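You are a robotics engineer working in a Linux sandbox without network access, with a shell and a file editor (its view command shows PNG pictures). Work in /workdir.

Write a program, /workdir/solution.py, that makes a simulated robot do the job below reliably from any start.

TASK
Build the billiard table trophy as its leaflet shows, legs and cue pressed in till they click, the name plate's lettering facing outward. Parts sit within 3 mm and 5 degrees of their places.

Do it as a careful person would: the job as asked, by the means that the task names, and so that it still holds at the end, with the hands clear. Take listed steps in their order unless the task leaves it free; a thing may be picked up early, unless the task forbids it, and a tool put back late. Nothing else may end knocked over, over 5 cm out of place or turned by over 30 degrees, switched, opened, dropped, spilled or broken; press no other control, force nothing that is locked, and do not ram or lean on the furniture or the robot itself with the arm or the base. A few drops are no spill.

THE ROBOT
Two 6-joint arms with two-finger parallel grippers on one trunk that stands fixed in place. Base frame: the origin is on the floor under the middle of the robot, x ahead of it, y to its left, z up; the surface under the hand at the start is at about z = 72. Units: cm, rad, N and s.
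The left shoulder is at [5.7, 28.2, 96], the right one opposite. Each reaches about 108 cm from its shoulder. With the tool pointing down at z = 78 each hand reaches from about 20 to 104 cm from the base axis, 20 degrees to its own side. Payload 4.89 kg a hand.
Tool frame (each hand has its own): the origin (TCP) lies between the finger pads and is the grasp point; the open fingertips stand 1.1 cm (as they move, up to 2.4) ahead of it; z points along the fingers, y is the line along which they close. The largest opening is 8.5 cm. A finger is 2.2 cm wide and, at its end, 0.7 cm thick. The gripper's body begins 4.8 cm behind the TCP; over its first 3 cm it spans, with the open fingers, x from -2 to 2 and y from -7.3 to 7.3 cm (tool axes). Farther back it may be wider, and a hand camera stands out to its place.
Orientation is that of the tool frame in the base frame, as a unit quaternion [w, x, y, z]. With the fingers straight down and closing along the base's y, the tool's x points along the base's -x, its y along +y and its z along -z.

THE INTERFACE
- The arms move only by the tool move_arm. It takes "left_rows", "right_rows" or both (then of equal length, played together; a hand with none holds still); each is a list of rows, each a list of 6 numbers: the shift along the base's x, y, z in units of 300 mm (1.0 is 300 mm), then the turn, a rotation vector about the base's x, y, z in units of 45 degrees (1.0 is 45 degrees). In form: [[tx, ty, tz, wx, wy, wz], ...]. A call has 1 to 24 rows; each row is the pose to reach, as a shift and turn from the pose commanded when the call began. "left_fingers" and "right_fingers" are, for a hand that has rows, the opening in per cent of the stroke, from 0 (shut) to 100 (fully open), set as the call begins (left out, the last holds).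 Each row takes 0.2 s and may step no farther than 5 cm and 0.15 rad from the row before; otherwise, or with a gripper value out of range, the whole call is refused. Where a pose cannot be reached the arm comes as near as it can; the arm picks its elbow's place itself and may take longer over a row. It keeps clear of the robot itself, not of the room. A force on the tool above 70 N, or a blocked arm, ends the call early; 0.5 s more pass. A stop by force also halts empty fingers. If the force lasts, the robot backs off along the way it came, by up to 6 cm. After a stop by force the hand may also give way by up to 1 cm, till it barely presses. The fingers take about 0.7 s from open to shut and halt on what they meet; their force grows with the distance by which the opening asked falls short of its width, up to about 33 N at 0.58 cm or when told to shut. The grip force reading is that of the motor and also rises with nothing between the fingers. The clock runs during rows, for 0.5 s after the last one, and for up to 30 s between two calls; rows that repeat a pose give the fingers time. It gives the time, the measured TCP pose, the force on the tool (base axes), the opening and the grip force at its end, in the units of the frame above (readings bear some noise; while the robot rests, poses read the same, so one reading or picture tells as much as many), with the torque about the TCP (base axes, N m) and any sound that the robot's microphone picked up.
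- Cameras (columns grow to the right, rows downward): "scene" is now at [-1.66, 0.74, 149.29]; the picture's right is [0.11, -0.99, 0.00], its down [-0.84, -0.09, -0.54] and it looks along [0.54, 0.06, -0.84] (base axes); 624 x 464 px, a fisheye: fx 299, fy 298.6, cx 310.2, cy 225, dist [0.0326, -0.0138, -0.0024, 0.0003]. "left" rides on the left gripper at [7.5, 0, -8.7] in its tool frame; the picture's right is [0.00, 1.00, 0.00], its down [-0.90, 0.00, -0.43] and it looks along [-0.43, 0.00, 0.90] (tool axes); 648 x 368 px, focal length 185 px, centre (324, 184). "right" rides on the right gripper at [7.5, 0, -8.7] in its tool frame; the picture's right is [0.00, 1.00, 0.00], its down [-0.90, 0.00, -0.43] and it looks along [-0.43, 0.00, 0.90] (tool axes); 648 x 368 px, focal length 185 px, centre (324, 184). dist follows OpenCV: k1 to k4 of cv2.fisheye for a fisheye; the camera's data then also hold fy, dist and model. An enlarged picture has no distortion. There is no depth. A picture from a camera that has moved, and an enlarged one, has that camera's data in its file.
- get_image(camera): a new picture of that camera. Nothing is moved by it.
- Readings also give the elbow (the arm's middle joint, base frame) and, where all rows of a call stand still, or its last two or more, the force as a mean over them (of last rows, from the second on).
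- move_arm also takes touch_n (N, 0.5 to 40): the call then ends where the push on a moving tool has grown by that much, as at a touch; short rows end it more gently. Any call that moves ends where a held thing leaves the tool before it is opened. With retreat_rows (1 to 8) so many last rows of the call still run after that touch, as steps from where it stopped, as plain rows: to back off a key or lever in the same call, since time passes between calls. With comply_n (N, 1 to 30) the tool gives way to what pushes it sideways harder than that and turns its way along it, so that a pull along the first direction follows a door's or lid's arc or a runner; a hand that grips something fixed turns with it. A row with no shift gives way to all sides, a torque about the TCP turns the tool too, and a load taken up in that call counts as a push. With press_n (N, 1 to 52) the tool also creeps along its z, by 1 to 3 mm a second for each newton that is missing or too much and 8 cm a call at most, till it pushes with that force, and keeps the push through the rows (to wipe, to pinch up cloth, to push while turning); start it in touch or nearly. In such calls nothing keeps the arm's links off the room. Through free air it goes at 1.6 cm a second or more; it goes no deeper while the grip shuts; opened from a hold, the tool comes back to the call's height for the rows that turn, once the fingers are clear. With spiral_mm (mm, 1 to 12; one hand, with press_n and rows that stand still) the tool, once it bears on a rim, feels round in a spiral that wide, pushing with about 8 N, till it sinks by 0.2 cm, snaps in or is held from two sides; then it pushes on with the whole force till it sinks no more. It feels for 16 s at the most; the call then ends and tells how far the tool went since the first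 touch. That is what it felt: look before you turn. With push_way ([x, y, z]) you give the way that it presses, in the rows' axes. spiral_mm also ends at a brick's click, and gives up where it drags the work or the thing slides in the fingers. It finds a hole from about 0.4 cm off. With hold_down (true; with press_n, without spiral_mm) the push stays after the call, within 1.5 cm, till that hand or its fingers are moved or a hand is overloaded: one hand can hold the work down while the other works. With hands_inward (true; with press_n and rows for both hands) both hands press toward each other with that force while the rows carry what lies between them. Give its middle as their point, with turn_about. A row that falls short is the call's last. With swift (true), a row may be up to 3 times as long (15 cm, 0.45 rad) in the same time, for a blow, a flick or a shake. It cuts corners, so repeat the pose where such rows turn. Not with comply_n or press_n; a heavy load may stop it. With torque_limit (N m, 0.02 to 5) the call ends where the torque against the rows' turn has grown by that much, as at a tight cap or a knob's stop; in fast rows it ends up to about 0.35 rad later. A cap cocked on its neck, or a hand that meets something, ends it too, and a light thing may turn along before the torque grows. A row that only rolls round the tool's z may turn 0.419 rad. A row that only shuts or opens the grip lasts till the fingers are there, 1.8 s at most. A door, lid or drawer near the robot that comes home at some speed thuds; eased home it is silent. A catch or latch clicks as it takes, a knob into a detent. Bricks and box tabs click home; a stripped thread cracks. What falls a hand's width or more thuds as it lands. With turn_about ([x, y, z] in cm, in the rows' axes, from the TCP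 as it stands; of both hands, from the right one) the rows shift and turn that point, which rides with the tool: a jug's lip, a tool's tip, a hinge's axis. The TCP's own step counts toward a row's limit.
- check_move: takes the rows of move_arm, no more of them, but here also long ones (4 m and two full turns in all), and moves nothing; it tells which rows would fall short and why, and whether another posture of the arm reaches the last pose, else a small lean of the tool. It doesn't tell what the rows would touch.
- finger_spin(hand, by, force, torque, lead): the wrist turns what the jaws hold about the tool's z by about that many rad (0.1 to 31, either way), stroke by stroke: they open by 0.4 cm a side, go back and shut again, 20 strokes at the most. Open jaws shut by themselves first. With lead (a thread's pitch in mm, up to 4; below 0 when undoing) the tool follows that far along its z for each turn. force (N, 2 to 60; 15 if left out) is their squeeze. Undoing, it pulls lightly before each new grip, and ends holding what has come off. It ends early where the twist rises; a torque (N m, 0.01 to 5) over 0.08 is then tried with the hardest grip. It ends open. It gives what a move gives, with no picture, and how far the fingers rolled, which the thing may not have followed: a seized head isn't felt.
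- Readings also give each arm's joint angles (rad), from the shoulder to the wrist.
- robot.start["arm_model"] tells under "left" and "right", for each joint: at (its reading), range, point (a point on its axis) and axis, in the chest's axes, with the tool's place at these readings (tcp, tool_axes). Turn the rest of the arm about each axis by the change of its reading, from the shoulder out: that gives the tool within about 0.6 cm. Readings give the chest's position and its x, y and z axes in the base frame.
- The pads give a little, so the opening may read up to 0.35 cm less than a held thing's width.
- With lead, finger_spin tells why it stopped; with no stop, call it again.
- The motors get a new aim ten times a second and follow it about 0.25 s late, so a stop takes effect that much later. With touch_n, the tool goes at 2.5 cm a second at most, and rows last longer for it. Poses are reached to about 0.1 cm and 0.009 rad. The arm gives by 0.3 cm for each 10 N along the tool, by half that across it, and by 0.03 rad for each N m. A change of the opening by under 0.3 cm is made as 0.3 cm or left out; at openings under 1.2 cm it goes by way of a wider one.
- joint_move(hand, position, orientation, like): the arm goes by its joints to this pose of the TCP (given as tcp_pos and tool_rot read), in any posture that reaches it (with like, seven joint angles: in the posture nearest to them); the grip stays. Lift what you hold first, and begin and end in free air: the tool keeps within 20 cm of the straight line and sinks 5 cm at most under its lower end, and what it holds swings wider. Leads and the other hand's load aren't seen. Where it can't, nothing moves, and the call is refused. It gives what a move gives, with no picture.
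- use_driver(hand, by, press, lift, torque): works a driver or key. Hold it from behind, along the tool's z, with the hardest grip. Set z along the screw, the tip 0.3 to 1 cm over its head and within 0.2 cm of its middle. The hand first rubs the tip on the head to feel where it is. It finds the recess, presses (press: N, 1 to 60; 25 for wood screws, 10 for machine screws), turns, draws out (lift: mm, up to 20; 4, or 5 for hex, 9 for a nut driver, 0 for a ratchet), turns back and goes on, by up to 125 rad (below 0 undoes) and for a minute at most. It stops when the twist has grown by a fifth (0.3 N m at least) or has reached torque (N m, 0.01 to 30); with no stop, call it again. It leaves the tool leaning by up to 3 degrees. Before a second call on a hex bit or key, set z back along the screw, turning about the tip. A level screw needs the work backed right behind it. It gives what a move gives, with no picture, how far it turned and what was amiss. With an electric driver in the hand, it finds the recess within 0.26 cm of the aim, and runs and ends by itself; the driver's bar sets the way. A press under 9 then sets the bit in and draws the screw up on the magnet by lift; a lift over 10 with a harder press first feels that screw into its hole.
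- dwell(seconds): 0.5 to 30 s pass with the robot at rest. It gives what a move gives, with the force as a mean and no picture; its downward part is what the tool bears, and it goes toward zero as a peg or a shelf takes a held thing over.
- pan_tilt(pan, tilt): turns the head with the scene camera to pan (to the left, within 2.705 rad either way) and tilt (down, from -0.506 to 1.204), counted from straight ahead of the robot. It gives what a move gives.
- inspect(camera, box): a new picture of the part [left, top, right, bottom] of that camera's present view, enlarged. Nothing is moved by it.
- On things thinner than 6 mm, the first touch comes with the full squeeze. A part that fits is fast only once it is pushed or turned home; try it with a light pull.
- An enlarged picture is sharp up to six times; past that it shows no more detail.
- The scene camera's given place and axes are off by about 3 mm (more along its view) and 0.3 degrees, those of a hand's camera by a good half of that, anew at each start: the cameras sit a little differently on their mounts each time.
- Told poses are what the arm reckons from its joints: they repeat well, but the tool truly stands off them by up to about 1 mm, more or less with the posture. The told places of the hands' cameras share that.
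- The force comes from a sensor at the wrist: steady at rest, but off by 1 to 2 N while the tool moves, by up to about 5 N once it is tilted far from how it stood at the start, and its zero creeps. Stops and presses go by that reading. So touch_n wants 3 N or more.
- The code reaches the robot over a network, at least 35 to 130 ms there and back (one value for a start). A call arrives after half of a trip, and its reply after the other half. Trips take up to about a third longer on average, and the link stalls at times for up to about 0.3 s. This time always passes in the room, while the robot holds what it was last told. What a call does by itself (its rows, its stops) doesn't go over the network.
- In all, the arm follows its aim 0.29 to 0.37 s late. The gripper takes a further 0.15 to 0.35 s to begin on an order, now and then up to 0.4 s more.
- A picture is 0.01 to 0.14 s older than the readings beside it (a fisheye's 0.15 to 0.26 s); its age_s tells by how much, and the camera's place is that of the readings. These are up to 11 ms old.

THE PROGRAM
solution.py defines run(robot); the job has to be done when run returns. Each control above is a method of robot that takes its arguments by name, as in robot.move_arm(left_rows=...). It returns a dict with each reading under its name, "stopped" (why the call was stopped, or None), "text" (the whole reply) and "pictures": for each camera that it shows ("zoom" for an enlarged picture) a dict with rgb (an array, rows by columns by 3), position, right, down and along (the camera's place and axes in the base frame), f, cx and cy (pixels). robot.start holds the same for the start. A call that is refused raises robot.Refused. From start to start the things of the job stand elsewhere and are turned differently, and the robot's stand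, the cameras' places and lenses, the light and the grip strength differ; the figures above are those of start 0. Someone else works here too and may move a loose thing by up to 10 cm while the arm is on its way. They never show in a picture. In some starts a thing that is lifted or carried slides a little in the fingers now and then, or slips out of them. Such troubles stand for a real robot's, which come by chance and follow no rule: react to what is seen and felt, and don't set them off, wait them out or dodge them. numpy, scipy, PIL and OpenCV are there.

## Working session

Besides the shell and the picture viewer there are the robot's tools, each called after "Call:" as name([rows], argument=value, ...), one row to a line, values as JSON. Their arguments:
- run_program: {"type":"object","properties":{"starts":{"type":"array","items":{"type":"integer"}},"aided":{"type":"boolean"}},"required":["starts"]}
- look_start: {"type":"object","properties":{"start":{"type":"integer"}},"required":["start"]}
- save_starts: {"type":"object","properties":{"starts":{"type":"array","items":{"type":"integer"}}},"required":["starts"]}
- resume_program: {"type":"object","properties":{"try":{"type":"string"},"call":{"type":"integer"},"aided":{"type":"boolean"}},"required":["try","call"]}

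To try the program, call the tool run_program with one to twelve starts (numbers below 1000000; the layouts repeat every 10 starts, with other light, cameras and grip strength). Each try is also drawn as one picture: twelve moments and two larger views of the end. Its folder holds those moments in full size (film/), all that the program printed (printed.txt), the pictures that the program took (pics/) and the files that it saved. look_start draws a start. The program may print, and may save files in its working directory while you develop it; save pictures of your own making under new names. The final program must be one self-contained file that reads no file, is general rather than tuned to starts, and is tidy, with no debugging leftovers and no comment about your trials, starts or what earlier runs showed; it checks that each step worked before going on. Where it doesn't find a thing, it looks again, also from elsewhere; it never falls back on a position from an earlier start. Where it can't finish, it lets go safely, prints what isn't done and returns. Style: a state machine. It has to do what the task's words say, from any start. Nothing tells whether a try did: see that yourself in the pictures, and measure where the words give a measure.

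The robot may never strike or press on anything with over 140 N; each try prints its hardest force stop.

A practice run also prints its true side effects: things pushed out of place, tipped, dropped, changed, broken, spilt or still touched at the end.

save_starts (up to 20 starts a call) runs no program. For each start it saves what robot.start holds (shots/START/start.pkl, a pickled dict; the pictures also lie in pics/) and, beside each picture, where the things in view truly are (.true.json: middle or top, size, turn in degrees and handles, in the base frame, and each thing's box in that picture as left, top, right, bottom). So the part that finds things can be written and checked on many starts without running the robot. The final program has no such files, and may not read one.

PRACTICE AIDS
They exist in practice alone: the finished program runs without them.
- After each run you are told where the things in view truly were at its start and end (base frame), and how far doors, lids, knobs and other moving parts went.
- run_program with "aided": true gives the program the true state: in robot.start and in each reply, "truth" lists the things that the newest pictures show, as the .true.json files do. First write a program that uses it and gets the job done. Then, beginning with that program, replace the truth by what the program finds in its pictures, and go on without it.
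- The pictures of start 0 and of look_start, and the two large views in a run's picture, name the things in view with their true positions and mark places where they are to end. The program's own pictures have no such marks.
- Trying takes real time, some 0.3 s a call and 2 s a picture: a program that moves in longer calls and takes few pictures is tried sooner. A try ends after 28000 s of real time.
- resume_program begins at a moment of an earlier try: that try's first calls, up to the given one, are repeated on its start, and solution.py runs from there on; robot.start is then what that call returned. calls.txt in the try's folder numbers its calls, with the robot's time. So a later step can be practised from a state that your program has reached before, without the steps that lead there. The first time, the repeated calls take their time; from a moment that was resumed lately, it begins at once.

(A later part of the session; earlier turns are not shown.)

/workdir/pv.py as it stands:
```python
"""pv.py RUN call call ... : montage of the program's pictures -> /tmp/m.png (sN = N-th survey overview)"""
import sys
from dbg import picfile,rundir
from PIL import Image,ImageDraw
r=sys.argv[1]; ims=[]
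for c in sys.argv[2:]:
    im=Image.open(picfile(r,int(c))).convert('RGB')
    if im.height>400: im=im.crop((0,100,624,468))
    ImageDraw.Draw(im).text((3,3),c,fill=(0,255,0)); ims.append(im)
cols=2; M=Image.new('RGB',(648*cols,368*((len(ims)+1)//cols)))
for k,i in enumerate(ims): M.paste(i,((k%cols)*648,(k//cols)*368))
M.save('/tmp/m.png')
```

Call:
run_program(starts=[35,36,37,38,39,41,42,43,44,45,46,47])

```text
start 35: the program ran to its end; ended at 901 s after 593 calls; force stops 0; side effects: none; picture: runs/029_start35/film.png
truly, at the start (base frame, cm): marble trophy plinth middle [79.1, 10.9, 73.3], turned -86.0 degrees; pinned trophy beam middle [66.1, -12.0, 73.9], turned 11.0 degrees; end slate middle [95.8, 18.8, 72.4], turned -85.0 degrees; short cushion rail middle [69.2, -20.1, 72.7], turned -91.0 degrees; long cushion rail middle [80.4, -16.9, 72.7], turned -91.0 degrees; pinned trophy beam middle [53.9, -2.2, 73.9], turned 28.0 degrees; end slate middle [95.0, 0.5, 72.4], turned -90.0 degrees; short cushion rail middle [95.9, -10.0, 72.7], turned 66.0 degrees; long cushion rail middle [86.7, -15.2, 72.7], turned -91.0 degrees; middle slate middle [95.4, 8.2, 72.4], turned -88.0 degrees; white trophy ball middle [103.4, 37.0, 73.1], turned -10.0 degrees; red trophy ball middle [60.1, 20.0, 73.1], turned -30.0 degrees; yellow trophy ball middle [83.1, 26.9, 74.9], turned -17.0 degrees; brass name plate middle [91.4, 32.8, 74.3], turned -85.0 degrees; turned trophy leg middle [73.3, 35.6, 75.7], turned -85.0 degrees; turned trophy leg middle [62.0, 12.3, 73.1], turned 94.0 degrees
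truly, at the end (base frame, cm): marble trophy plinth middle [79.1, 10.9, 73.3], turned -86.0 degrees; pinned trophy beam middle [76.1, 10.7, 80.5], turned 94.0 degrees; end slate middle [80.1, 17.0, 80.6], turned 94.0 degrees; short cushion rail middle [81.0, 3.0, 81.8], turned -87.0 degrees; long cushion rail middle [84.7, 11.2, 81.8], turned -86.0 degrees; pinned trophy beam middle [84.9, 11.3, 80.5], turned 94.0 degrees; end slate middle [80.9, 5.0, 80.6], turned -86.0 degrees; short cushion rail middle [79.9, 19.0, 81.8], turned 94.0 degrees; long cushion rail middle [76.3, 10.8, 81.8], turned 94.0 degrees; middle slate middle [80.5, 11.0, 80.6], turned 94.0 degrees; white trophy ball middle [81.6, 16.1, 81.9], turned 1.0 degrees; red trophy ball middle [80.5, 11.0, 81.9], turned 65.0 degrees; yellow trophy ball middle [79.4, 5.9, 81.9], turned 77.0 degrees; brass name plate middle [72.7, 10.4, 75.1], turned -86.0 degrees; turned trophy leg middle [75.7, 17.3, 76.5], turned -164.0 degrees; turned trophy leg middle [85.3, 4.7, 76.5], turned 179.0 degrees
The trophy is built.

start 36: the program ran to its end; ended at 1090 s after 707 calls; force stops 0; side effects: none; picture: runs/029_start36/film.png
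truly, at the start (base frame, cm): marble trophy plinth middle [68.2, -0.3, 73.3], turned -90.0 degrees; pinned trophy beam middle [47.8, -18.8, 73.9], turned -26.0 degrees; end slate middle [83.9, 7.8, 72.4], turned -94.0 degrees; short cushion rail middle [80.6, -23.1, 72.7], turned -3.0 degrees; long cushion rail middle [71.6, -25.0, 72.7], turned -91.0 degrees; pinned trophy beam middle [65.1, -26.2, 73.9], turned -93.0 degrees; end slate middle [84.5, -10.2, 72.4], turned 75.0 degrees; short cushion rail middle [91.3, -31.3, 72.7], turned 126.0 degrees; long cushion rail middle [75.6, -25.5, 72.7], turned -90.0 degrees; middle slate middle [85.3, -0.7, 72.4], turned -91.0 degrees; white trophy ball middle [81.7, -8.7, 74.0], turned -37.0 degrees; red trophy ball middle [51.3, 12.6, 73.1], turned 83.0 degrees; yellow trophy ball middle [75.4, 25.8, 74.9], turned -118.0 degrees; brass name plate middle [79.8, 22.5, 74.3], turned -90.0 degrees; turned trophy leg middle [96.1, 25.9, 73.1], turned -16.0 degrees; turned trophy leg middle [57.2, 18.8, 73.1], turned 138.0 degrees
truly, at the end (base frame, cm): marble trophy plinth middle [68.2, -0.3, 73.3], turned -90.0 degrees; pinned trophy beam middle [65.2, -0.3, 80.5], turned 90.0 degrees; end slate middle [69.6, 5.7, 80.6], turned 90.0 degrees; short cushion rail middle [69.6, 7.7, 81.8], turned 90.0 degrees; long cushion rail middle [65.5, -0.4, 81.8], turned 90.0 degrees; pinned trophy beam middle [74.0, -0.3, 80.5], turned -90.0 degrees; end slate middle [69.7, -6.3, 80.6], turned -90.0 degrees; short cushion rail middle [69.7, -8.4, 81.8], turned -90.0 degrees; long cushion rail middle [73.9, -0.3, 81.8], turned -90.0 degrees; middle slate middle [69.6, -0.3, 80.6], turned 90.0 degrees; white trophy ball middle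 [71.0, 4.7, 81.9], turned 126.0 degrees; red trophy ball middle [69.6, -0.3, 81.9], turned 125.0 degrees; yellow trophy ball middle [68.3, -5.3, 81.9], turned -37.0 degrees; brass name plate middle [61.8, -0.3, 75.1], turned -90.0 degrees; turned trophy leg middle [65.2, 6.3, 76.5], turned -179.0 degrees; turned trophy leg middle [74.0, -6.9, 76.5], turned 5.0 degrees
rear right leg: it moved in the fingers
rear right leg: slipped out of the fingers
front right leg: the leg has to be moved first
right slate: the white ball has to be moved first
yellow ball: not found
The trophy is built.

start 37: the program did not end by itself; ended at 12 s after 11 calls; force stops 0; side effects: none; picture: runs/029_start37/film.png
truly, at the start (base frame, cm): marble trophy plinth middle [68.2, -5.3, 73.3], turned -90.0 degrees; pinned trophy beam middle [59.9, -27.9, 73.9], turned -92.0 degrees; end slate middle [85.8, 3.7, 72.4], turned -91.0 degrees; short cushion rail middle [80.1, -28.8, 72.7], turned -2.0 degrees; long cushion rail middle [41.3, -10.4, 72.7], turned -50.0 degrees; pinned trophy beam middle [64.8, -29.4, 73.9], turned -81.0 degrees; end slate middle [84.4, -15.8, 72.4], turned 155.0 degrees; short cushion rail middle [94.0, -32.1, 72.7], turned 87.0 degrees; long cushion rail middle [73.4, -30.0, 72.7], turned 72.0 degrees; middle slate middle [84.1, -4.9, 72.4], turned -87.0 degrees; white trophy ball middle [78.5, -9.0, 73.1], turned 92.0 degrees; red trophy ball middle [88.6, 29.0, 73.1], turned -129.0 degrees; yellow trophy ball middle [51.8, 3.3, 73.1], turned 90.0 degrees; brass name plate middle [79.8, 17.5, 74.3], turned -90.0 degrees; turned trophy leg middle [91.8, 22.1, 73.1], turned 89.0 degrees; turned trophy leg middle [66.3,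 8.9, 73.1], turned -111.0 degrees
truly, at the end (base frame, cm): marble trophy plinth middle [68.2, -5.3, 73.3], turned -90.0 degrees; pinned trophy beam middle [59.9, -27.9, 73.9], turned -92.0 degrees; end slate middle [85.8, 3.7, 72.4], turned -91.0 degrees; short cushion rail middle [80.1, -28.8, 72.7], turned -2.0 degrees; long cushion rail middle [41.3, -10.4, 72.7], turned -50.0 degrees; pinned trophy beam middle [64.8, -29.4, 73.9], turned -81.0 degrees; end slate middle [84.4, -15.8, 72.4], turned 155.0 degrees; short cushion rail middle [94.0, -32.1, 72.7], turned 87.0 degrees; long cushion rail middle [73.4, -30.0, 72.7], turned 72.0 degrees; middle slate middle [84.1, -4.9, 72.4], turned -87.0 degrees; white trophy ball middle [78.5, -9.0, 73.1], turned 92.0 degrees; red trophy ball middle [88.6, 29.0, 73.1], turned -129.0 degrees; yellow trophy ball middle [51.8, 3.3, 73.1], turned 90.0 degrees; brass name plate middle [79.8, 17.5, 74.3], turned -90.0 degrees; turned trophy leg middle [91.8, 22.1, 73.1], turned 89.0 degrees; turned trophy leg middle [66.3, 8.9, 73.1], turned -111.0 degrees

start 38: the program ran to its end; ended at 1129 s after 673 calls; force stops 0; side effects: none; picture: runs/029_start38/film.png
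truly, at the start (base frame, cm): marble trophy plinth middle [68.2, 4.7, 73.3], turned -90.0 degrees; pinned trophy beam middle [54.4, -19.6, 73.9], turned -180.0 degrees; end slate middle [86.1, 15.8, 72.4], turned -88.0 degrees; short cushion rail middle [96.4, -22.1, 72.7], turned -86.0 degrees; long cushion rail middle [66.4, -18.5, 72.7], turned -87.0 degrees; pinned trophy beam middle [53.4, -7.5, 73.9], turned 84.0 degrees; end slate middle [85.1, -8.5, 72.4], turned -86.0 degrees; short cushion rail middle [83.8, -26.5, 72.7], turned 64.0 degrees; long cushion rail middle [73.0, -18.3, 72.7], turned -84.0 degrees; middle slate middle [84.8, 4.7, 72.4], turned -84.0 degrees; white trophy ball middle [53.4, 38.8, 73.1], turned -92.0 degrees; red trophy ball middle [83.9, 2.6, 74.0], turned 122.0 degrees; yellow trophy ball middle [79.1, 43.9, 73.1], turned -160.0 degrees; brass name plate middle [79.8, 27.5, 74.3], turned -90.0 degrees; turned trophy leg middle [50.0, 9.8, 73.1], turned -49.0 degrees; turned trophy leg middle [50.9, 17.1, 73.1], turned 16.0 degrees
truly, at the end (base frame, cm): marble trophy plinth middle [68.2, 4.7, 73.3], turned -90.0 degrees; pinned trophy beam middle [65.2, 4.7, 80.5], turned -90.0 degrees; end slate middle [69.6, -1.3, 80.6], turned -90.0 degrees; short cushion rail middle [69.6, -3.3, 81.8], turned -90.0 degrees; long cushion rail middle [73.8, 4.7, 81.8], turned -90.0 degrees; pinned trophy beam middle [74.0, 4.7, 80.5], turned 90.0 degrees; end slate middle [69.7, 10.7, 80.6], turned 90.0 degrees; short cushion rail middle [69.6, 12.7, 81.8], turned 90.0 degrees; long cushion rail middle [65.4, 4.7, 81.8], turned 90.0 degrees; middle slate middle [69.6, 4.7, 80.6], turned 90.0 degrees; white trophy ball middle [71.1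, 9.7, 81.9], turned -135.0 degrees; red trophy ball middle [69.6, 4.7, 81.9], turned -54.0 degrees; yellow trophy ball middle [68.2, -0.3, 81.9], turned -131.0 degrees; brass name plate middle [61.8, 4.7, 75.1], turned -90.0 degrees; turned trophy leg middle [74.0, -1.9, 76.5], turned 142.0 degrees; turned trophy leg middle [74.0, 11.3, 76.5], turned 164.0 degrees
middle slate: the red ball has to be moved first
white ball: no grip
white ball: no grip
white ball: no grip
white ball: no grip
white ball: no grip
The trophy is built.

start 39: the program ran to its end; ended at 924 s after 624 calls; force stops 0; side effects: none; picture: runs/029_start39/film.png
truly, at the start (base frame, cm): marble trophy plinth middle [78.7, 5.4, 73.3], turned -92.0 degrees; pinned trophy beam middle [63.0, -17.0, 73.9], turned -148.0 degrees; end slate middle [95.0, 13.9, 72.4], turned -90.0 degrees; short cushion rail middle [94.9, -7.7, 72.7], turned 165.0 degrees; long cushion rail middle [78.5, -21.4, 72.7], turned -92.0 degrees; pinned trophy beam middle [74.3, -20.0, 73.9], turned -90.0 degrees; end slate middle [58.4, 3.1, 72.4], turned -134.0 degrees; short cushion rail middle [97.6, -22.1, 72.7], turned -158.0 degrees; long cushion rail middle [86.4, -21.1, 72.7], turned -95.0 degrees; middle slate middle [94.8, 2.8, 72.4], turned -87.0 degrees; white trophy ball middle [62.3, 29.3, 73.1], turned 155.0 degrees; red trophy ball middle [98.3, 22.5, 73.1], turned 7.0 degrees; yellow trophy ball middle [61.9, 19.4, 73.1], turned 58.0 degrees; brass name plate middle [89.3, 27.0, 74.3], turned -90.0 degrees; turned trophy leg middle [71.6, 31.4, 75.7], turned -90.0 degrees; turned trophy leg middle [63.4, -2.5, 73.1], turned -48.0 degrees
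truly, at the end (base frame, cm): marble trophy plinth middle [78.7, 5.4, 73.3], turned -92.0 degrees; pinned trophy beam middle [84.6, 5.2, 80.5], turned -92.0 degrees; end slate middle [80.0, -0.6, 80.6], turned -92.0 degrees; short cushion rail middle [80.4, 13.4, 81.8], turned 88.0 degrees; long cushion rail middle [84.3, 5.3, 81.8], turned -92.0 degrees; pinned trophy beam middle [75.8, 5.5, 80.5], turned -92.0 degrees; end slate middle [80.4, 11.4, 80.6], turned 88.0 degrees; short cushion rail middle [79.9, -2.6, 81.8], turned -91.0 degrees; long cushion rail middle [76.0, 5.4, 81.8], turned 88.0 degrees; middle slate middle [80.1, 5.4, 80.6], turned -92.0 degrees; white trophy ball middle [81.7, 10.3, 81.9], turned -119.0 degrees; red trophy ball middle [80.1, 5.4, 81.9], turned 4.0 degrees; yellow trophy ball middle [78.6, 0.4, 81.9], turned 150.0 degrees; brass name plate middle [72.4, 5.5, 75.1], turned -91.0 degrees; turned trophy leg middle [84.7, 11.8, 76.5], turned 176.0 degrees; turned trophy leg middle [75.5, -1.1, 76.5], turned 104.0 degrees
front left leg: not where it was
The trophy is built.

start 41: the program ran to its end; ended at 2145 s after 1292 calls; force stops 0; side effects: none; picture: runs/029_start41/film.png
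truly, at the start (base frame, cm): marble trophy plinth middle [67.2, 4.8, 73.3], turned -93.0 degrees; pinned trophy beam middle [47.7, -2.8, 73.9], turned 87.0 degrees; end slate middle [83.9, 14.9, 72.4], turned -101.0 degrees; short cushion rail middle [89.2, -22.3, 72.7], turned 173.0 degrees; long cushion rail middle [70.7, -19.4, 72.7], turned -99.0 degrees; pinned trophy beam middle [60.8, -21.0, 73.9], turned 114.0 degrees; end slate middle [86.0, -7.8, 72.4], turned -81.0 degrees; short cushion rail middle [82.1, -21.8, 72.7], turned -171.0 degrees; long cushion rail middle [75.9, -19.5, 72.7], turned -90.0 degrees; middle slate middle [85.6, 2.6, 72.4], turned -86.0 degrees; red trophy ball middle [60.0, 20.3, 73.1], turned 163.0 degrees; yellow trophy ball middle [77.5, 35.0, 74.9], turned 6.0 degrees; brass name plate middle [79.8, 27.5, 74.3], turned -90.0 degrees; turned trophy leg middle [89.7, 21.7, 73.1], turned -90.0 degrees; turned trophy leg middle [91.7, 32.1, 73.1], turned -71.0 degrees; turned trophy leg middle [51.6, 24.1, 73.1], turned -23.0 degrees
truly, at the end (base frame, cm): marble trophy plinth middle [67.2, 4.8, 73.3], turned -93.0 degrees; pinned trophy beam middle [64.2, 5.0, 80.5], turned 87.0 degrees; end slate middle [68.3, -1.1, 80.6], turned -93.0 degrees; short cushion rail middle [69.0, 12.8, 81.8], turned 88.0 degrees; long cushion rail middle [64.4, 4.9, 81.8], turned 87.0 degrees; pinned trophy beam middle [73.0, 4.6, 80.5], turned 87.0 degrees; end slate middle [68.8, 10.8, 80.6], turned 87.0 degrees; short cushion rail middle [68.3, -3.2, 81.8], turned -93.0 degrees; long cushion rail middle [72.8, 4.6, 81.8], turned -93.0 degrees; middle slate middle [68.6, 4.8, 80.6], turned 88.0 degrees; white trophy ball middle [70.2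, 9.7, 81.9], turned -108.0 degrees; red trophy ball middle [68.6, 4.8, 81.9], turned 89.0 degrees; yellow trophy ball middle [66.9, -0.1, 81.9], turned 72.0 degrees; brass name plate middle [60.8, 5.1, 75.1], turned 87.0 degrees; turned trophy leg middle [64.5, 11.6, 76.5], turned 168.0 degrees; turned trophy leg middle [63.9, -1.6, 76.5], turned 166.0 degrees
front left leg: the leg has to be moved first
front right leg: the leg has to be moved first
name plate: it moved in the fingers
name plate: slipped out of the fingers
name plate: not found
name plate: sits badly
name plate: sits badly
name plate: sits badly
name plate: sits badly
name plate: sits badly
name plate: sits badly
name plate: sits badly
name plate: sits badly
name plate: sits badly
name plate: sits badly
name plate: sits badly
name plate: sits badly
name plate: sits badly
name plate: cannot be put in as it is held
name plate: sits badly
name plate: sits badly
Not done: name plate

start 42: the program ran to its end; ended at 1130 s after 721 calls; force stops 0; side effects: none; picture: runs/029_start42/film.png
truly, at the start (base frame, cm): marble trophy plinth middle [63.2, -0.3, 73.3], turned -90.0 degrees; pinned trophy beam middle [42.4, -0.3, 73.9], turned -103.0 degrees; end slate middle [79.3, 8.7, 72.4], turned -100.0 degrees; short cushion rail middle [76.8, -26.4, 72.7], turned 10.0 degrees; long cushion rail middle [63.8, -26.2, 72.7], turned -91.0 degrees; pinned trophy beam middle [50.2, -25.2, 73.9], turned -80.0 degrees; end slate middle [80.1, -12.1, 72.4], turned -91.0 degrees; short cushion rail middle [86.9, -27.9, 72.7], turned 164.0 degrees; long cushion rail middle [70.1, -25.6, 72.7], turned -99.0 degrees; middle slate middle [79.8, -2.5, 72.4], turned -88.0 degrees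; white trophy ball middle [77.4, 27.7, 74.9], turned 39.0 degrees; red trophy ball middle [83.6, -5.0, 74.0], turned 117.0 degrees; yellow trophy ball middle [50.5, 37.0, 73.1], turned 115.0 degrees; brass name plate middle [77.6, 20.8, 74.3], turned -90.0 degrees; turned trophy leg middle [73.9, 8.1, 74.0], turned -96.0 degrees; turned trophy leg middle [36.9, 14.7, 73.1], turned 136.0 degrees
truly, at the end (base frame, cm): marble trophy plinth middle [63.2, -0.3, 73.3], turned -90.0 degrees; pinned trophy beam middle [69.0, -0.3, 80.5], turned 90.0 degrees; end slate middle [64.6, -6.3, 80.6], turned -90.0 degrees; short cushion rail middle [64.7, 7.7, 81.8], turned 90.0 degrees; long cushion rail middle [60.4, -0.3, 81.8], turned 90.0 degrees; pinned trophy beam middle [60.2, -0.3, 80.5], turned 90.0 degrees; end slate middle [64.7, 5.8, 80.6], turned 90.0 degrees; short cushion rail middle [64.7, -8.3, 81.8], turned -90.0 degrees; long cushion rail middle [68.8, -0.2, 81.8], turned -90.0 degrees; middle slate middle [64.6, -0.3, 80.6], turned 90.0 degrees; white trophy ball middle [66.1, 4.8, 81.9], turned 81.0 degrees; red trophy ball middle [64.6, -0.3, 81.9], turned -56.0 degrees; yellow trophy ball middle [63.2, -5.3, 81.9], turned 138.0 degrees; brass name plate middle [56.8, -0.3, 75.1], turned -90.0 degrees; turned trophy leg middle [60.2, -6.9, 76.5], turned 142.0 degrees; turned trophy leg middle [60.2, 6.3, 76.5], turned 42.0 degrees
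front left leg: it has been moved
rear beam: it moved in the fingers
rear beam: slipped out of the fingers
front beam: the beam has to be moved first
middle slate: the red ball has to be moved first
name plate: it moved in the fingers
name plate: slipped out of the fingers
The trophy is built.

start 43: the program ran to its end; ended at 995 s after 653 calls; force stops 0; side effects: none; picture: runs/029_start43/film.png
truly, at the start (base frame, cm): marble trophy plinth middle [68.2, 4.7, 73.3], turned -90.0 degrees; pinned trophy beam middle [64.1, -19.3, 73.9], turned -75.0 degrees; end slate middle [85.3, 12.5, 72.4], turned -91.0 degrees; short cushion rail middle [84.2, -16.9, 72.7], turned 69.0 degrees; long cushion rail middle [71.4, -19.7, 72.7], turned -93.0 degrees; pinned trophy beam middle [45.4, -8.2, 73.9], turned 62.0 degrees; end slate middle [83.6, -5.5, 72.4], turned 177.0 degrees; short cushion rail middle [85.3, -26.6, 72.7], turned -154.0 degrees; long cushion rail middle [75.9, -19.5, 72.7], turned -90.0 degrees; middle slate middle [85.0, 4.7, 72.4], turned -90.0 degrees; white trophy ball middle [90.4, 13.7, 74.0], turned 67.0 degrees; red trophy ball middle [86.0, 11.5, 74.0], turned -140.0 degrees; brass name plate middle [80.1, 25.0, 74.3], turned -90.0 degrees; turned trophy leg middle [54.8, 21.2, 73.1], turned -180.0 degrees; turned trophy leg middle [56.3, 6.0, 73.1], turned -53.0 degrees; turned trophy leg middle [55.9, 12.5, 73.1], turned -76.0 degrees
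truly, at the end (base frame, cm): marble trophy plinth middle [68.2, 4.7, 73.3], turned -90.0 degrees; pinned trophy beam middle [74.0, 4.7, 80.5], turned -90.0 degrees; end slate middle [69.6, -1.3, 80.6], turned -90.0 degrees; short cushion rail middle [69.6, -3.4, 81.8], turned -90.0 degrees; long cushion rail middle [73.8, 4.7, 81.8], turned -90.0 degrees; pinned trophy beam middle [65.2, 4.7, 80.5], turned -90.0 degrees; end slate middle [69.6, 10.7, 80.6], turned 90.0 degrees; short cushion rail middle [69.7, 12.7, 81.8], turned 90.0 degrees; long cushion rail middle [65.4, 4.7, 81.8], turned 90.0 degrees; middle slate middle [69.6, 4.7, 80.6], turned -90.0 degrees; white trophy ball middle [71.0, 9.7, 81.9], turned -146.0 degrees; red trophy ball middle [69.6, 4.7, 81.9], turned 39.0 degrees; yellow trophy ball middle [68.2, -0.3, 81.9], turned -107.0 degrees; brass name plate middle [61.8, 4.7, 75.1], turned -90.0 degrees; turned trophy leg middle [74.0, 11.3, 76.5], turned 175.0 degrees; turned trophy leg middle [65.2, 11.3, 76.5], turned 176.0 degrees
right slate: the red ball has to be moved first
right slate: the white ball has to be moved first
The trophy is built.

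start 44: the program ran to its end; ended at 948 s after 610 calls; force stops 0; side effects: none; picture: runs/029_start44/film.png
truly, at the start (base frame, cm): marble trophy plinth middle [74.2, -0.3, 73.3], turned -89.0 degrees; pinned trophy beam middle [65.5, -24.5, 73.9], turned -90.0 degrees; end slate middle [90.0, 8.9, 72.4], turned -90.0 degrees; short cushion rail middle [88.4, -28.7, 72.7], turned 6.0 degrees; long cushion rail middle [48.6, -14.0, 72.7], turned -162.0 degrees; pinned trophy beam middle [71.8, -25.7, 73.9], turned 80.0 degrees; end slate middle [90.1, -12.7, 72.4], turned -86.0 degrees; short cushion rail middle [54.7, -26.9, 72.7], turned -11.0 degrees; long cushion rail middle [81.0, -26.0, 72.7], turned -96.0 degrees; middle slate middle [90.2, -2.8, 72.4], turned -88.0 degrees; white trophy ball middle [62.6, 17.9, 73.1], turned -125.0 degrees; red trophy ball middle [93.1, 17.9, 73.1], turned 135.0 degrees; yellow trophy ball middle [90.8, 3.2, 73.1], turned 98.0 degrees; brass name plate middle [84.8, 22.5, 74.3], turned -90.0 degrees; turned trophy leg middle [53.4, 4.0, 73.1], turned 176.0 degrees; turned trophy leg middle [52.2, 13.2, 73.1], turned -174.0 degrees
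truly, at the end (base frame, cm): marble trophy plinth middle [74.2, -0.3, 73.3], turned -89.0 degrees; pinned trophy beam middle [80.0, -0.2, 80.5], turned 91.0 degrees; end slate middle [75.8, -6.3, 80.6], turned -89.0 degrees; short cushion rail middle [75.8, -8.2, 81.8], turned -89.0 degrees; long cushion rail middle [71.4, -0.3, 81.8], turned 91.0 degrees; pinned trophy beam middle [71.2, -0.3, 80.5], turned 91.0 degrees; end slate middle [75.5, 5.8, 80.6], turned 91.0 degrees; short cushion rail middle [75.5, 7.7, 81.8], turned 91.0 degrees; long cushion rail middle [79.9, -0.1, 81.8], turned -89.0 degrees; middle slate middle [75.7, -0.2, 80.6], turned 91.0 degrees; white trophy ball middle [76.9, 4.8, 81.9], turned -125.0 degrees; red trophy ball middle [75.7, -0.2, 81.9], turned 92.0 degrees; yellow trophy ball middle [74.4, -5.3, 81.9], turned -9.0 degrees; brass name plate middle [67.9, -0.4, 75.1], turned -89.0 degrees; turned trophy leg middle [71.1, 6.2, 76.5], turned 175.0 degrees; turned trophy leg middle [80.2, -6.8, 76.5], turned 142.0 degrees
front right leg: the leg has to be moved first
front right leg: not where it was
The trophy is built.

start 45: the program ran to its end; ended at 951 s after 624 calls; force stops 0; side effects: none; picture: runs/029_start45/film.png
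truly, at the start (base frame, cm): marble trophy plinth middle [79.1, 10.9, 73.3], turned -86.0 degrees; pinned trophy beam middle [66.1, -12.0, 73.9], turned 11.0 degrees; end slate middle [95.8, 18.8, 72.4], turned -85.0 degrees; short cushion rail middle [69.2, -20.1, 72.7], turned -91.0 degrees; long cushion rail middle [80.4, -16.9, 72.7], turned -91.0 degrees; pinned trophy beam middle [53.9, -2.2, 73.9], turned 28.0 degrees; end slate middle [95.0, 0.5, 72.4], turned -90.0 degrees; short cushion rail middle [95.9, -10.0, 72.7], turned 66.0 degrees; long cushion rail middle [86.7, -15.2, 72.7], turned -91.0 degrees; middle slate middle [95.4, 8.2, 72.4], turned -88.0 degrees; white trophy ball middle [103.4, 37.0, 73.1], turned -10.0 degrees; red trophy ball middle [60.1, 20.0, 73.1], turned -30.0 degrees; yellow trophy ball middle [83.1, 26.9, 74.9], turned -17.0 degrees; brass name plate middle [91.4, 32.8, 74.3], turned -85.0 degrees; turned trophy leg middle [73.3, 35.6, 75.7], turned -85.0 degrees; turned trophy leg middle [62.0, 12.3, 73.1], turned 94.0 degrees
truly, at the end (base frame, cm): marble trophy plinth middle [79.1, 10.9, 73.3], turned -86.0 degrees; pinned trophy beam middle [76.1, 10.7, 80.5], turned 93.0 degrees; end slate middle [80.2, 17.0, 80.6], turned 94.0 degrees; short cushion rail middle [80.1, 19.0, 81.8], turned 94.0 degrees; long cushion rail middle [84.8, 11.3, 81.8], turned -87.0 degrees; pinned trophy beam middle [84.9, 11.3, 80.5], turned -87.0 degrees; end slate middle [80.8, 5.0, 80.6], turned -86.0 degrees; short cushion rail middle [81.0, 3.0, 81.8], turned -86.0 degrees; long cushion rail middle [76.3, 10.7, 81.8], turned 94.0 degrees; middle slate middle [80.5, 11.0, 80.6], turned 94.0 degrees; white trophy ball middle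 [81.7, 16.1, 81.9], turned 5.0 degrees; red trophy ball middle [80.5, 11.0, 81.9], turned 62.0 degrees; yellow trophy ball middle [79.4, 5.9, 81.9], turned 78.0 degrees; brass name plate middle [72.7, 10.6, 75.1], turned -86.0 degrees; turned trophy leg middle [75.7, 17.3, 76.5], turned 3.0 degrees; turned trophy leg middle [85.3, 4.7, 76.5], turned 178.0 degrees
white ball: not found
The trophy is built.

start 46: the program ran to its end; ended at 1026 s after 664 calls; force stops 0; side effects: none; picture: runs/029_start46/film.png
truly, at the start (base frame, cm): marble trophy plinth middle [68.2, -0.3, 73.3], turned -90.0 degrees; pinned trophy beam middle [47.8, -18.8, 73.9], turned -26.0 degrees; end slate middle [83.9, 7.8, 72.4], turned -94.0 degrees; short cushion rail middle [80.6, -23.1, 72.7], turned -3.0 degrees; long cushion rail middle [71.6, -25.0, 72.7], turned -91.0 degrees; pinned trophy beam middle [65.1, -26.2, 73.9], turned -93.0 degrees; end slate middle [84.5, -10.2, 72.4], turned 75.0 degrees; short cushion rail middle [91.3, -31.3, 72.7], turned 126.0 degrees; long cushion rail middle [75.6, -25.5, 72.7], turned -90.0 degrees; middle slate middle [85.3, -0.7, 72.4], turned -91.0 degrees; white trophy ball middle [81.7, -8.7, 74.0], turned -37.0 degrees; red trophy ball middle [51.3, 12.6, 73.1], turned 83.0 degrees; yellow trophy ball middle [75.4, 25.8, 74.9], turned -118.0 degrees; brass name plate middle [79.8, 22.5, 74.3], turned -90.0 degrees; turned trophy leg middle [96.1, 25.9, 73.1], turned -16.0 degrees; turned trophy leg middle [57.2, 18.8, 73.1], turned 138.0 degrees
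truly, at the end (base frame, cm): marble trophy plinth middle [68.2, -0.3, 73.3], turned -90.0 degrees; pinned trophy beam middle [65.2, -0.4, 80.5], turned -90.0 degrees; end slate middle [69.6, 5.7, 80.6], turned 90.0 degrees; short cushion rail middle [69.6, 7.6, 81.8], turned 91.0 degrees; long cushion rail middle [65.4, -0.4, 81.8], turned 90.0 degrees; pinned trophy beam middle [74.0, -0.3, 80.5], turned 90.0 degrees; end slate middle [69.6, -6.4, 80.6], turned -90.0 degrees; short cushion rail middle [69.6, -8.4, 81.8], turned -90.0 degrees; long cushion rail middle [73.8, -0.4, 81.8], turned -90.0 degrees; middle slate middle [69.6, -0.4, 80.6], turned 90.0 degrees; white trophy ball middle [71.0, 4.7, 81.9], turned 121.0 degrees; red trophy ball middle [69.6, -0.4, 81.9], turned 130.0 degrees; yellow trophy ball middle [68.2, -5.4, 81.9], turned -28.0 degrees; brass name plate middle [61.8, -0.3, 75.1], turned -90.0 degrees; turned trophy leg middle [65.2, 6.3, 76.5], turned 179.0 degrees; turned trophy leg middle [74.0, -6.9, 76.5], turned 159.0 degrees
front right leg: the leg has to be moved first
right slate: the white ball has to be moved first
right slate: no grip
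The trophy is built.

start 47: the program ran to its end; ended at 2105 s after 1205 calls; force stops 0; side effects: none; picture: runs/029_start47/film.png
truly, at the start (base frame, cm): marble trophy plinth middle [68.2, -5.3, 73.3], turned -90.0 degrees; pinned trophy beam middle [59.9, -27.9, 73.9], turned -92.0 degrees; end slate middle [85.8, 3.7, 72.4], turned -91.0 degrees; short cushion rail middle [80.1, -28.8, 72.7], turned -2.0 degrees; long cushion rail middle [41.3, -10.4, 72.7], turned -50.0 degrees; pinned trophy beam middle [64.8, -29.4, 73.9], turned -81.0 degrees; end slate middle [84.4, -15.8, 72.4], turned 155.0 degrees; short cushion rail middle [94.0, -32.1, 72.7], turned 87.0 degrees; long cushion rail middle [73.4, -30.0, 72.7], turned 72.0 degrees; middle slate middle [84.1, -4.9, 72.4], turned -87.0 degrees; white trophy ball middle [78.5, -9.0, 73.1], turned 92.0 degrees; red trophy ball middle [88.6, 29.0, 73.1], turned -129.0 degrees; yellow trophy ball middle [51.8, 3.3, 73.1], turned 90.0 degrees; brass name plate middle [79.8, 17.5, 74.3], turned -90.0 degrees; turned trophy leg middle [91.8, 22.1, 73.1], turned 89.0 degrees; turned trophy leg middle [66.3, 8.9, 73.1], turned -111.0 degrees
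truly, at the end (base frame, cm): marble trophy plinth middle [68.2, -5.4, 73.3], turned -90.0 degrees; pinned trophy beam middle [74.0, -5.3, 80.5], turned -90.0 degrees; end slate middle [69.6, -11.4, 80.6], turned -90.0 degrees; short cushion rail middle [69.5, 2.7, 81.8], turned 90.0 degrees; long cushion rail middle [65.4, -5.4, 81.8], turned 90.0 degrees; pinned trophy beam middle [65.2, -5.4, 80.5], turned -90.0 degrees; end slate middle [69.5, 0.7, 80.6], turned 90.0 degrees; short cushion rail middle [69.7, -13.4, 81.8], turned -89.0 degrees; long cushion rail middle [73.8, -5.4, 81.8], turned -90.0 degrees; middle slate middle [69.5, -5.3, 80.6], turned -90.0 degrees; white trophy ball middle [70.9, -0.3, 81.9], turned -100.0 degrees; red trophy ball middle [69.5, -5.3, 81.9], turned 172.0 degrees; yellow trophy ball middle [68.2, -10.4, 81.9], turned 173.0 degrees; brass name plate middle [63.8, -3.8, 74.7], turned -94.0 degrees; turned trophy leg middle [65.1, 1.2, 76.5], turned 136.0 degrees; turned trophy leg middle [65.2, -12.0, 76.5], turned 169.0 degrees
rear right leg: no free grip from here
rear right leg: the leg has to be moved first
front left leg: the leg has to be moved first
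front right leg: the leg has to be moved first
name plate: it moved in the fingers
name plate: slipped out of the fingers
name plate: the plate has to be moved first
name plate: not found
name plate: the plate has to be moved first
name plate: not found
name plate: the plate has to be moved first
name plate: not found
name plate: the plate has to be moved first
name plate: not found
name plate: the plate has to be moved first
name plate: not found
name plate: the plate has to be moved first
name plate: not found
name plate: the plate has to be moved first
name plate: not found
name plate: the plate has to be moved first
name plate: the plate has to be moved first
name plate: not found
Not done: name plate
```

```bash
cd /workdir; ls -la runs/029_start37 runs/029_start37/pics; cat runs/029_start37/printed.txt; cat runs/029_start37/log.txt; cat runs/029_start37/calls.txt
```

```text
runs/029_start37:
total 3440
drwxr-xr-x  4 agent agent    4096 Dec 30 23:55 .
drwxr-xr-x 80 agent agent    4096 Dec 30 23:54 ..
-rw-r--r--  1 agent agent     187 Jan  1  1970 calls.txt
drwxr-xr-x  2 agent agent    4096 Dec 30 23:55 film
-rw-r--r--  1 agent agent 1061906 Jan  1  1970 film.png
-rw-r--r--  1 agent agent      21 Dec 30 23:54 log.txt
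drwxr-xr-x  2 agent agent    4096 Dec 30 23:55 pics
-rw-r--r--  1 agent agent       0 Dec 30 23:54 printed.txt
-rw-r--r--  1 agent agent  126091 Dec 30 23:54 solution.py
-rw-r--r--  1 agent agent 2304206 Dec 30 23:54 start.pkl

runs/029_start37/pics:
total 4352
drwxr-xr-x 2 agent agent   4096 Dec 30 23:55 .
drwxr-xr-x 4 agent agent   4096 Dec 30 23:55 ..
-rw-r--r-- 1 agent agent    192 Jan  1  1970 000_left.json
-rw-r--r-- 1 agent agent 368925 Jan  1  1970 000_left.png
-rw-r--r-- 1 agent agent    192 Jan  1  1970 000_right.json
-rw-r--r-- 1 agent agent 364195 Jan  1  1970 000_right.png
-rw-r--r-- 1 agent agent    271 Jan  1  1970 000_scene.json
-rw-r--r-- 1 agent agent 407346 Jan  1  1970 000_scene.png
-rw-r--r-- 1 agent agent    193 Jan  1  1970 006_zoom.json
-rw-r--r-- 1 agent agent 529264 Jan  1  1970 006_zoom.png
-rw-r--r-- 1 agent agent    194 Jan  1  1970 007_zoom.json
-rw-r--r-- 1 agent agent 407505 Jan  1  1970 007_zoom.png
-rw-r--r-- 1 agent agent    195 Jan  1  1970 008_zoom.json
-rw-r--r-- 1 agent agent 409258 Jan  1  1970 008_zoom.png
-rw-r--r-- 1 agent agent    194 Jan  1  1970 009_zoom.json
-rw-r--r-- 1 agent agent 389498 Jan  1  1970 009_zoom.png
-rw-r--r-- 1 agent agent    194 Jan  1  1970 010_zoom.json
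-rw-r--r-- 1 agent agent 530606 Jan  1  1970 010_zoom.png
-rw-r--r-- 1 agent agent    195 Jan  1  1970 011_zoom.json
-rw-r--r-- 1 agent agent 499625 Jan  1  1970 011_zoom.png
-rw-r--r-- 1 agent agent    194 Jan  1  1970 012_zoom.json
-rw-r--r-- 1 agent agent 481532 Jan  1  1970 012_zoom.png
  0   0.0 == SURVEY 
1 4.2 s move_arm
2 8.8 s move_arm
3 9.9 s pan_tilt
4 11.0 s dwell
5 11.1 s inspect
6 11.2 s inspect
7 11.3 s inspect
8 11.4 s inspect
9 11.5 s inspect
10 11.6 s inspect
11 11.7 s inspect
```

```bash
cd /workdir && awk '/CHOOSE name plate/{f=1} f{print}' runs/029_start41/log.txt | cut -c1-200 | head -130
```

```text
625 1013.7 == CHOOSE name plate
625 1013.7   pick left plate (79.96 27.63 75.64 | -179.9 12.4 179.8) cost 3.08
625 1013.7 == APPROACH 
629 1019.8   turned 0.95
629 1019.8   near plate (79.90 27.64 72.22 | 0.5 -0.0 -90.3) merit 0.82 moved [-0.    0.02 -0.19] free 0.79 [-0.    0.   -0.05]
629 1019.8   lettering (2.5, 3.5) 0.16
629 1019.8   pick (79.95 27.64 75.45 | -180.0 12.5 179.7) cost 3.08 open 8.53 None
629 1019.8 == GRASP 
633 1026.4   there 0.73 0.58 [ 0.01 -0.05  0.1 ]
634 1028.5   down (0.03 -0.02 -0.04 | 0.1 -0.2 0.3) width 8.00 8.00 27.20 [0.1, 0.3, 0.4]
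635 1030.7 == CARRY 
636 1030.7   held 0 [0.91 0.9  0.9 ] (-0.01 0.09 -0.14 | -0.2 -0.4 -0.5)
636 1030.7   place (61.00 5.19 76.29 | -179.8 11.8 176.7) drop 0 cost 0.08
637 1035.0     HEARD thud
637 1035.0     STOP stopped in row 14 (left hand): the held thing left the tool; the commanded pose is now the measured one [0.5, 0.0, -0.5] [0.0, 0.06, -0.01]
637 1035.0 !! it moved in the fingers
637 1035.0 == RECOVER 
639 1038.3 !! slipped out of the fingers
639 1038.3 == SEARCH 
639 1038.3   vantage [78.93 26.65 72.  ] left (79.67 28.51 86.00 | -180.0 0.0 -111.5)
649 1041.7   found plate (79.33 21.45 72.00 | 0.1 -0.0 180.0) 0.40
649 1041.7 == CHOOSE name plate
649 1041.7 == STUDY 
653 1054.4   studied 0.18 0.40
653 1054.4   rested (81.74 21.52 72.00 | -0.1 -0.0 -0.1) 0.13
653 1054.4   study plate (82.17 21.11 70.38 | 0.0 1.0 0.2) 0.40 moved [ 2.88 -0.34 -1.61] 3.14
653 1054.4 == SEARCH 
653 1054.4   vantage [79.33 21.46 72.  ] left (81.32 21.27 86.00 | 180.0 0.0 174.5)
663 1060.5   doubt plate (77.83 21.50 71.99 | 0.1 0.0 179.9) 0.38
663 1060.5   doubt plate (75.64 21.50 71.99 | -0.1 -0.0 -0.1) 0.35
663 1060.5   doubt plate (74.93 21.50 71.99 | 0.1 -0.0 179.9) 0.33
663 1060.5   doubt plate (70.46 20.95 73.05 | -76.4 -8.5 175.3) 0.33
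663 1060.5 == CHOOSE name plate
663 1060.5 == SEARCH 
663 1060.5   vantage [79.92 27.61 72.  ] left (80.58 25.72 86.00 | 180.0 0.0 109.2)
673 1068.0   doubt plate (73.03 22.01 74.66 | -85.4 10.9 -174.1) 0.29
673 1068.0   doubt plate (72.34 21.58 73.45 | -71.1 3.9 -179.7) 0.29
673 1068.0   doubt plate (71.42 21.92 74.45 | -84.9 11.0 -174.4) 0.28
673 1068.0   doubt plate (71.59 21.85 72.89 | -73.5 -11.2 169.2) 0.26
673 1068.0 == CHOOSE name plate
673 1068.0 !! not found
673 1068.0 == SURVEY 
684 1080.1    ple(79 -15 74)82
684 1080.1 == CHOOSE name plate
684 1080.1 == STUDY 
688 1097.5   studied 0.70 0.70
688 1097.5   rested (79.54 -15.11 71.97 | 0.1 0.0 -95.9) 0.73
688 1097.5   study plate (79.54 -15.11 71.97 | 0.1 0.0 -95.9) 0.73 moved [ 0.25  0.05 -0.05] 0.04
688 1097.5 == CHOOSE name plate
688 1097.5   pick right plate (79.62 -15.12 75.20 | 180.0 12.1 174.1) cost 0.80
688 1097.5 == APPROACH 
691 1104.7   turned 0.89
691 1104.7   near plate (79.56 -15.15 71.98 | 0.5 0.0 -96.0) merit 0.86 moved [ 0.01 -0.03  0.01] free 0.87 [-0.   -0.    0.01]
691 1104.7   lettering (2.5, 3.5) 0.00
691 1104.7   pick (79.46 -15.14 75.20 | -180.0 11.5 -6.0) cost 1.64 open 8.53 None
691 1104.7 == GRASP 
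699 1120.7   there 0.85 1.00 [-0.01 -0.01  0.03]
700 1122.9   down (-0.05 0.05 -0.01 | 0.1 -0.2 0.2) width 8.00 8.00 28.10 [1.0, 0.0, 0.8]
701 1125.0 == CARRY 
702 1125.0   held 0 [0.92 0.92 0.92] (-0.00 -0.02 -0.02 | -0.0 -1.4 -0.3)
702 1125.0   place (61.07 5.30 76.40 | -179.8 10.8 177.0) drop 0 cost 0.12
705 1139.1 == ALIGN 
706 1139.1   held 0 [0.93 0.93 0.93] (0.16 0.06 0.00 | -0.4 -0.1 0.0)
707 1139.1   work q 0.91 moved (0.10 -0.27 -0.02 | -0.2 0.2 0.3)
712 1146.0   aligned [ 0.04 -0.02  1.99  0.03 -0.02  1.98]
712 1146.0 == INSERT 
713 1149.2     touch  [0.1, 0.2, 1.0] [-0.01, -0.01, -0.03]
713 1149.2   insert 4.00 left -0.01 [ 0.03  0.03 -0.01  0.03  0.03 -0.02] [0.1, 0.2, 1.0]
714 1149.2   held 0 [0.7 0.7 0.7] (-0.03 -0.01 -0.01 | 0.0 0.2 -0.0)
715 1149.2   work q 0.89 moved (-0.02 0.04 0.03 | 0.0 -0.1 0.0)
715 1149.2   gauged [ 0.01  0.01 -0.01  0.01  0.01 -0.02]
715 1149.2 == RELEASE 
717 1153.6 == CHECK 
720 1154.8   work q 0.86 moved (0.02 0.01 -0.05 | 0.1 0.1 -0.0)
720 1154.8   placed (-0.05 -0.02 -0.06 | 0.0 -0.0 -0.1) merit 0.86 [-0.01  0.05 -0.06 -0.03  0.05 -0.06]
720 1154.8   lettering (2.5, 3.5) 0.00
720 1154.8 !! sits badly
720 1154.8 == CHOOSE name plate
720 1154.8   pick right plate (60.69 5.19 76.27 | -179.9 -0.2 -2.7) cost 7.04
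720 1154.8 == APPROACH 
726 1171.1   turned 1.00
726 1171.1   near plate (60.67 5.19 73.09 | -0.1 -0.1 87.2) merit 0.70 moved [-0.02 -0.    0.02] free 0.61 [-0.03 -0.   -0.01]
726 1171.1   lettering (2.5, 3.5) 0.00
726 1171.1   pick (60.66 5.18 76.29 | -179.9 -0.1 -2.8) cost 6.99 open 8.53 None
726 1171.1 == GRASP 
731 1183.1   there 0.00 0.00 [0. 0. 0.]
732 1185.2   down (0.05 0.03 -0.10 | 0.0 0.1 0.2) width 8.00 8.00 27.70 [0.1, -0.3, 4.2]
733 1187.4 == CARRY 
736 1190.5   held 0 [0.84 0.9  0.84] (-0.03 -0.02 -0.11 | 0.3 -1.7 -0.2)
736 1190.5   place (60.65 5.15 76.32 | 179.6 -1.5 177.3) drop 0 cost 2.37
739 1201.2 == ALIGN 
740 1201.2   held 0 [0.83 0.82 0.83] (0.17 0.07 0.09 | -0.5 0.4 -0.2)
741 1201.2   work q 0.89 moved (-0.02 -0.00 0.03 | -0.0 -0.1 -0.1)
746 1208.1   aligned [-0.06  0.01  1.88 -0.04  0.01  1.9 ]
746 1208.1 == INSERT 
747 1211.2     touch  [0.8, -0.2, 1.9] [-0.02, 0.02, 0.04]
747 1211.2   insert 4.00 left -0.05 [ 0.06 -0.01 -0.05  0.01 -0.01 -0.07] [0.8, -0.2, 1.9]
748 1211.2   held 0 [0.64 0.68 0.7 ] (-0.03 -0.02 -0.02 | 0.0 0.2 0.1)
749 1211.2   work q 0.91 moved (-0.01 -0.00 0.04 | 0.1 -0.1 0.0)
749 1211.2   gauged [ 0.09 -0.05 -0.05  0.03 -0.04 -0.08]
749 1211.2 == RELEASE 
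751 1215.6 == CHECK 
754 1216.8   work q 0.84 moved (0.01 0.00 -0.07 | -0.1 0.3 0.1)
754 1216.8   placed (-0.00 -0.00 -0.08 | -0.1 -0.0 -0.3) merit 0.82 [ 0.02  0.   -0.08 -0.02  0.   -0.08]
754 1216.8   lettering (2.5, 3.5) 0.00
754 1216.8 !! sits badly
754 1216.8 == CHOOSE name plate
754 1216.8   pick right plate (60.71 5.16 76.25 | -179.9 -0.0 -2.9) cost 7.30
754 1216.8 == APPROACH 
760 1232.4   turned 1.02
760 1232.4   near plate (60.69 5.17 73.03 | 0.0 -0.1 87.0) merit 0.65 moved [-0.03  0.   -0.01] free 0.65 [-0.01  0.   -0.02]
760 1232.4   lettering (2.5, 3.5) 0.00
760 1232.4   pick (60.69 5.16 76.23 | -179.9 0.0 -3.0) cost 7.23 open 8.53 None
760 1232.4 == GRASP 
768 1247.8   there 0.00 0.00 [0. 0. 0.]
769 1250.1   down (-0.04 0.02 -0.08 | 0.1 -0.1 -0.4) width 8.00 8.00 27.20 [0.6, 0.5, 1.2]
770 1252.3 == CARRY 
773 1255.4   held 0 [0.9 0.9 0.9] (-0.01 -0.02 -0.11 | -0.0 -0.9 0.4)
773 1255.4   place (60.75 5.18 76.30 | 179.8 -0.8 177.8) drop 0 cost 2.54
776 1266.1 == ALIGN 
777 1266.1   held 0 [0.87 0.89 0.89] (0.15 0.08 -0.03 | -0.0 -0.1 -0.0)
778 1266.1   work q 0.89 moved (0.00 -0.02 0.06 | -0.1 -0.2 -0.0)
781 1270.9   aligned [-0.03  0.01  1.92 -0.01  0.01  1.91]
781 1270.9 == INSERT 
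782 1274.1     touch  [0.9, 0.3, 1.7] [-0.11, 0.08, 0.03]
782 1274.1   insert 4.00 left 0.00 [ 0.03  0.01  0.   -0.02  0.01  0.  ] [0.9, 0.3, 1.7]
783 1274.1   held 1 [0.62 0.69 0.7 ] (-0.46 -0.00 0.49 | -0.3 0.2 0.2)
784 1274.1   work q 0.79 moved (-0.01 0.04 0.01 | 0.2 -0.1 -0.1)
784 1274.1   gauged [ 0.44 -0.01 -0.46  0.39 -0.01 -0.5 ]
784 1274.1 == RELEASE 
```

```bash
cd /workdir && python pv.py 029_start41 628 686 688 690 719 725
```

```text
(no output)
```

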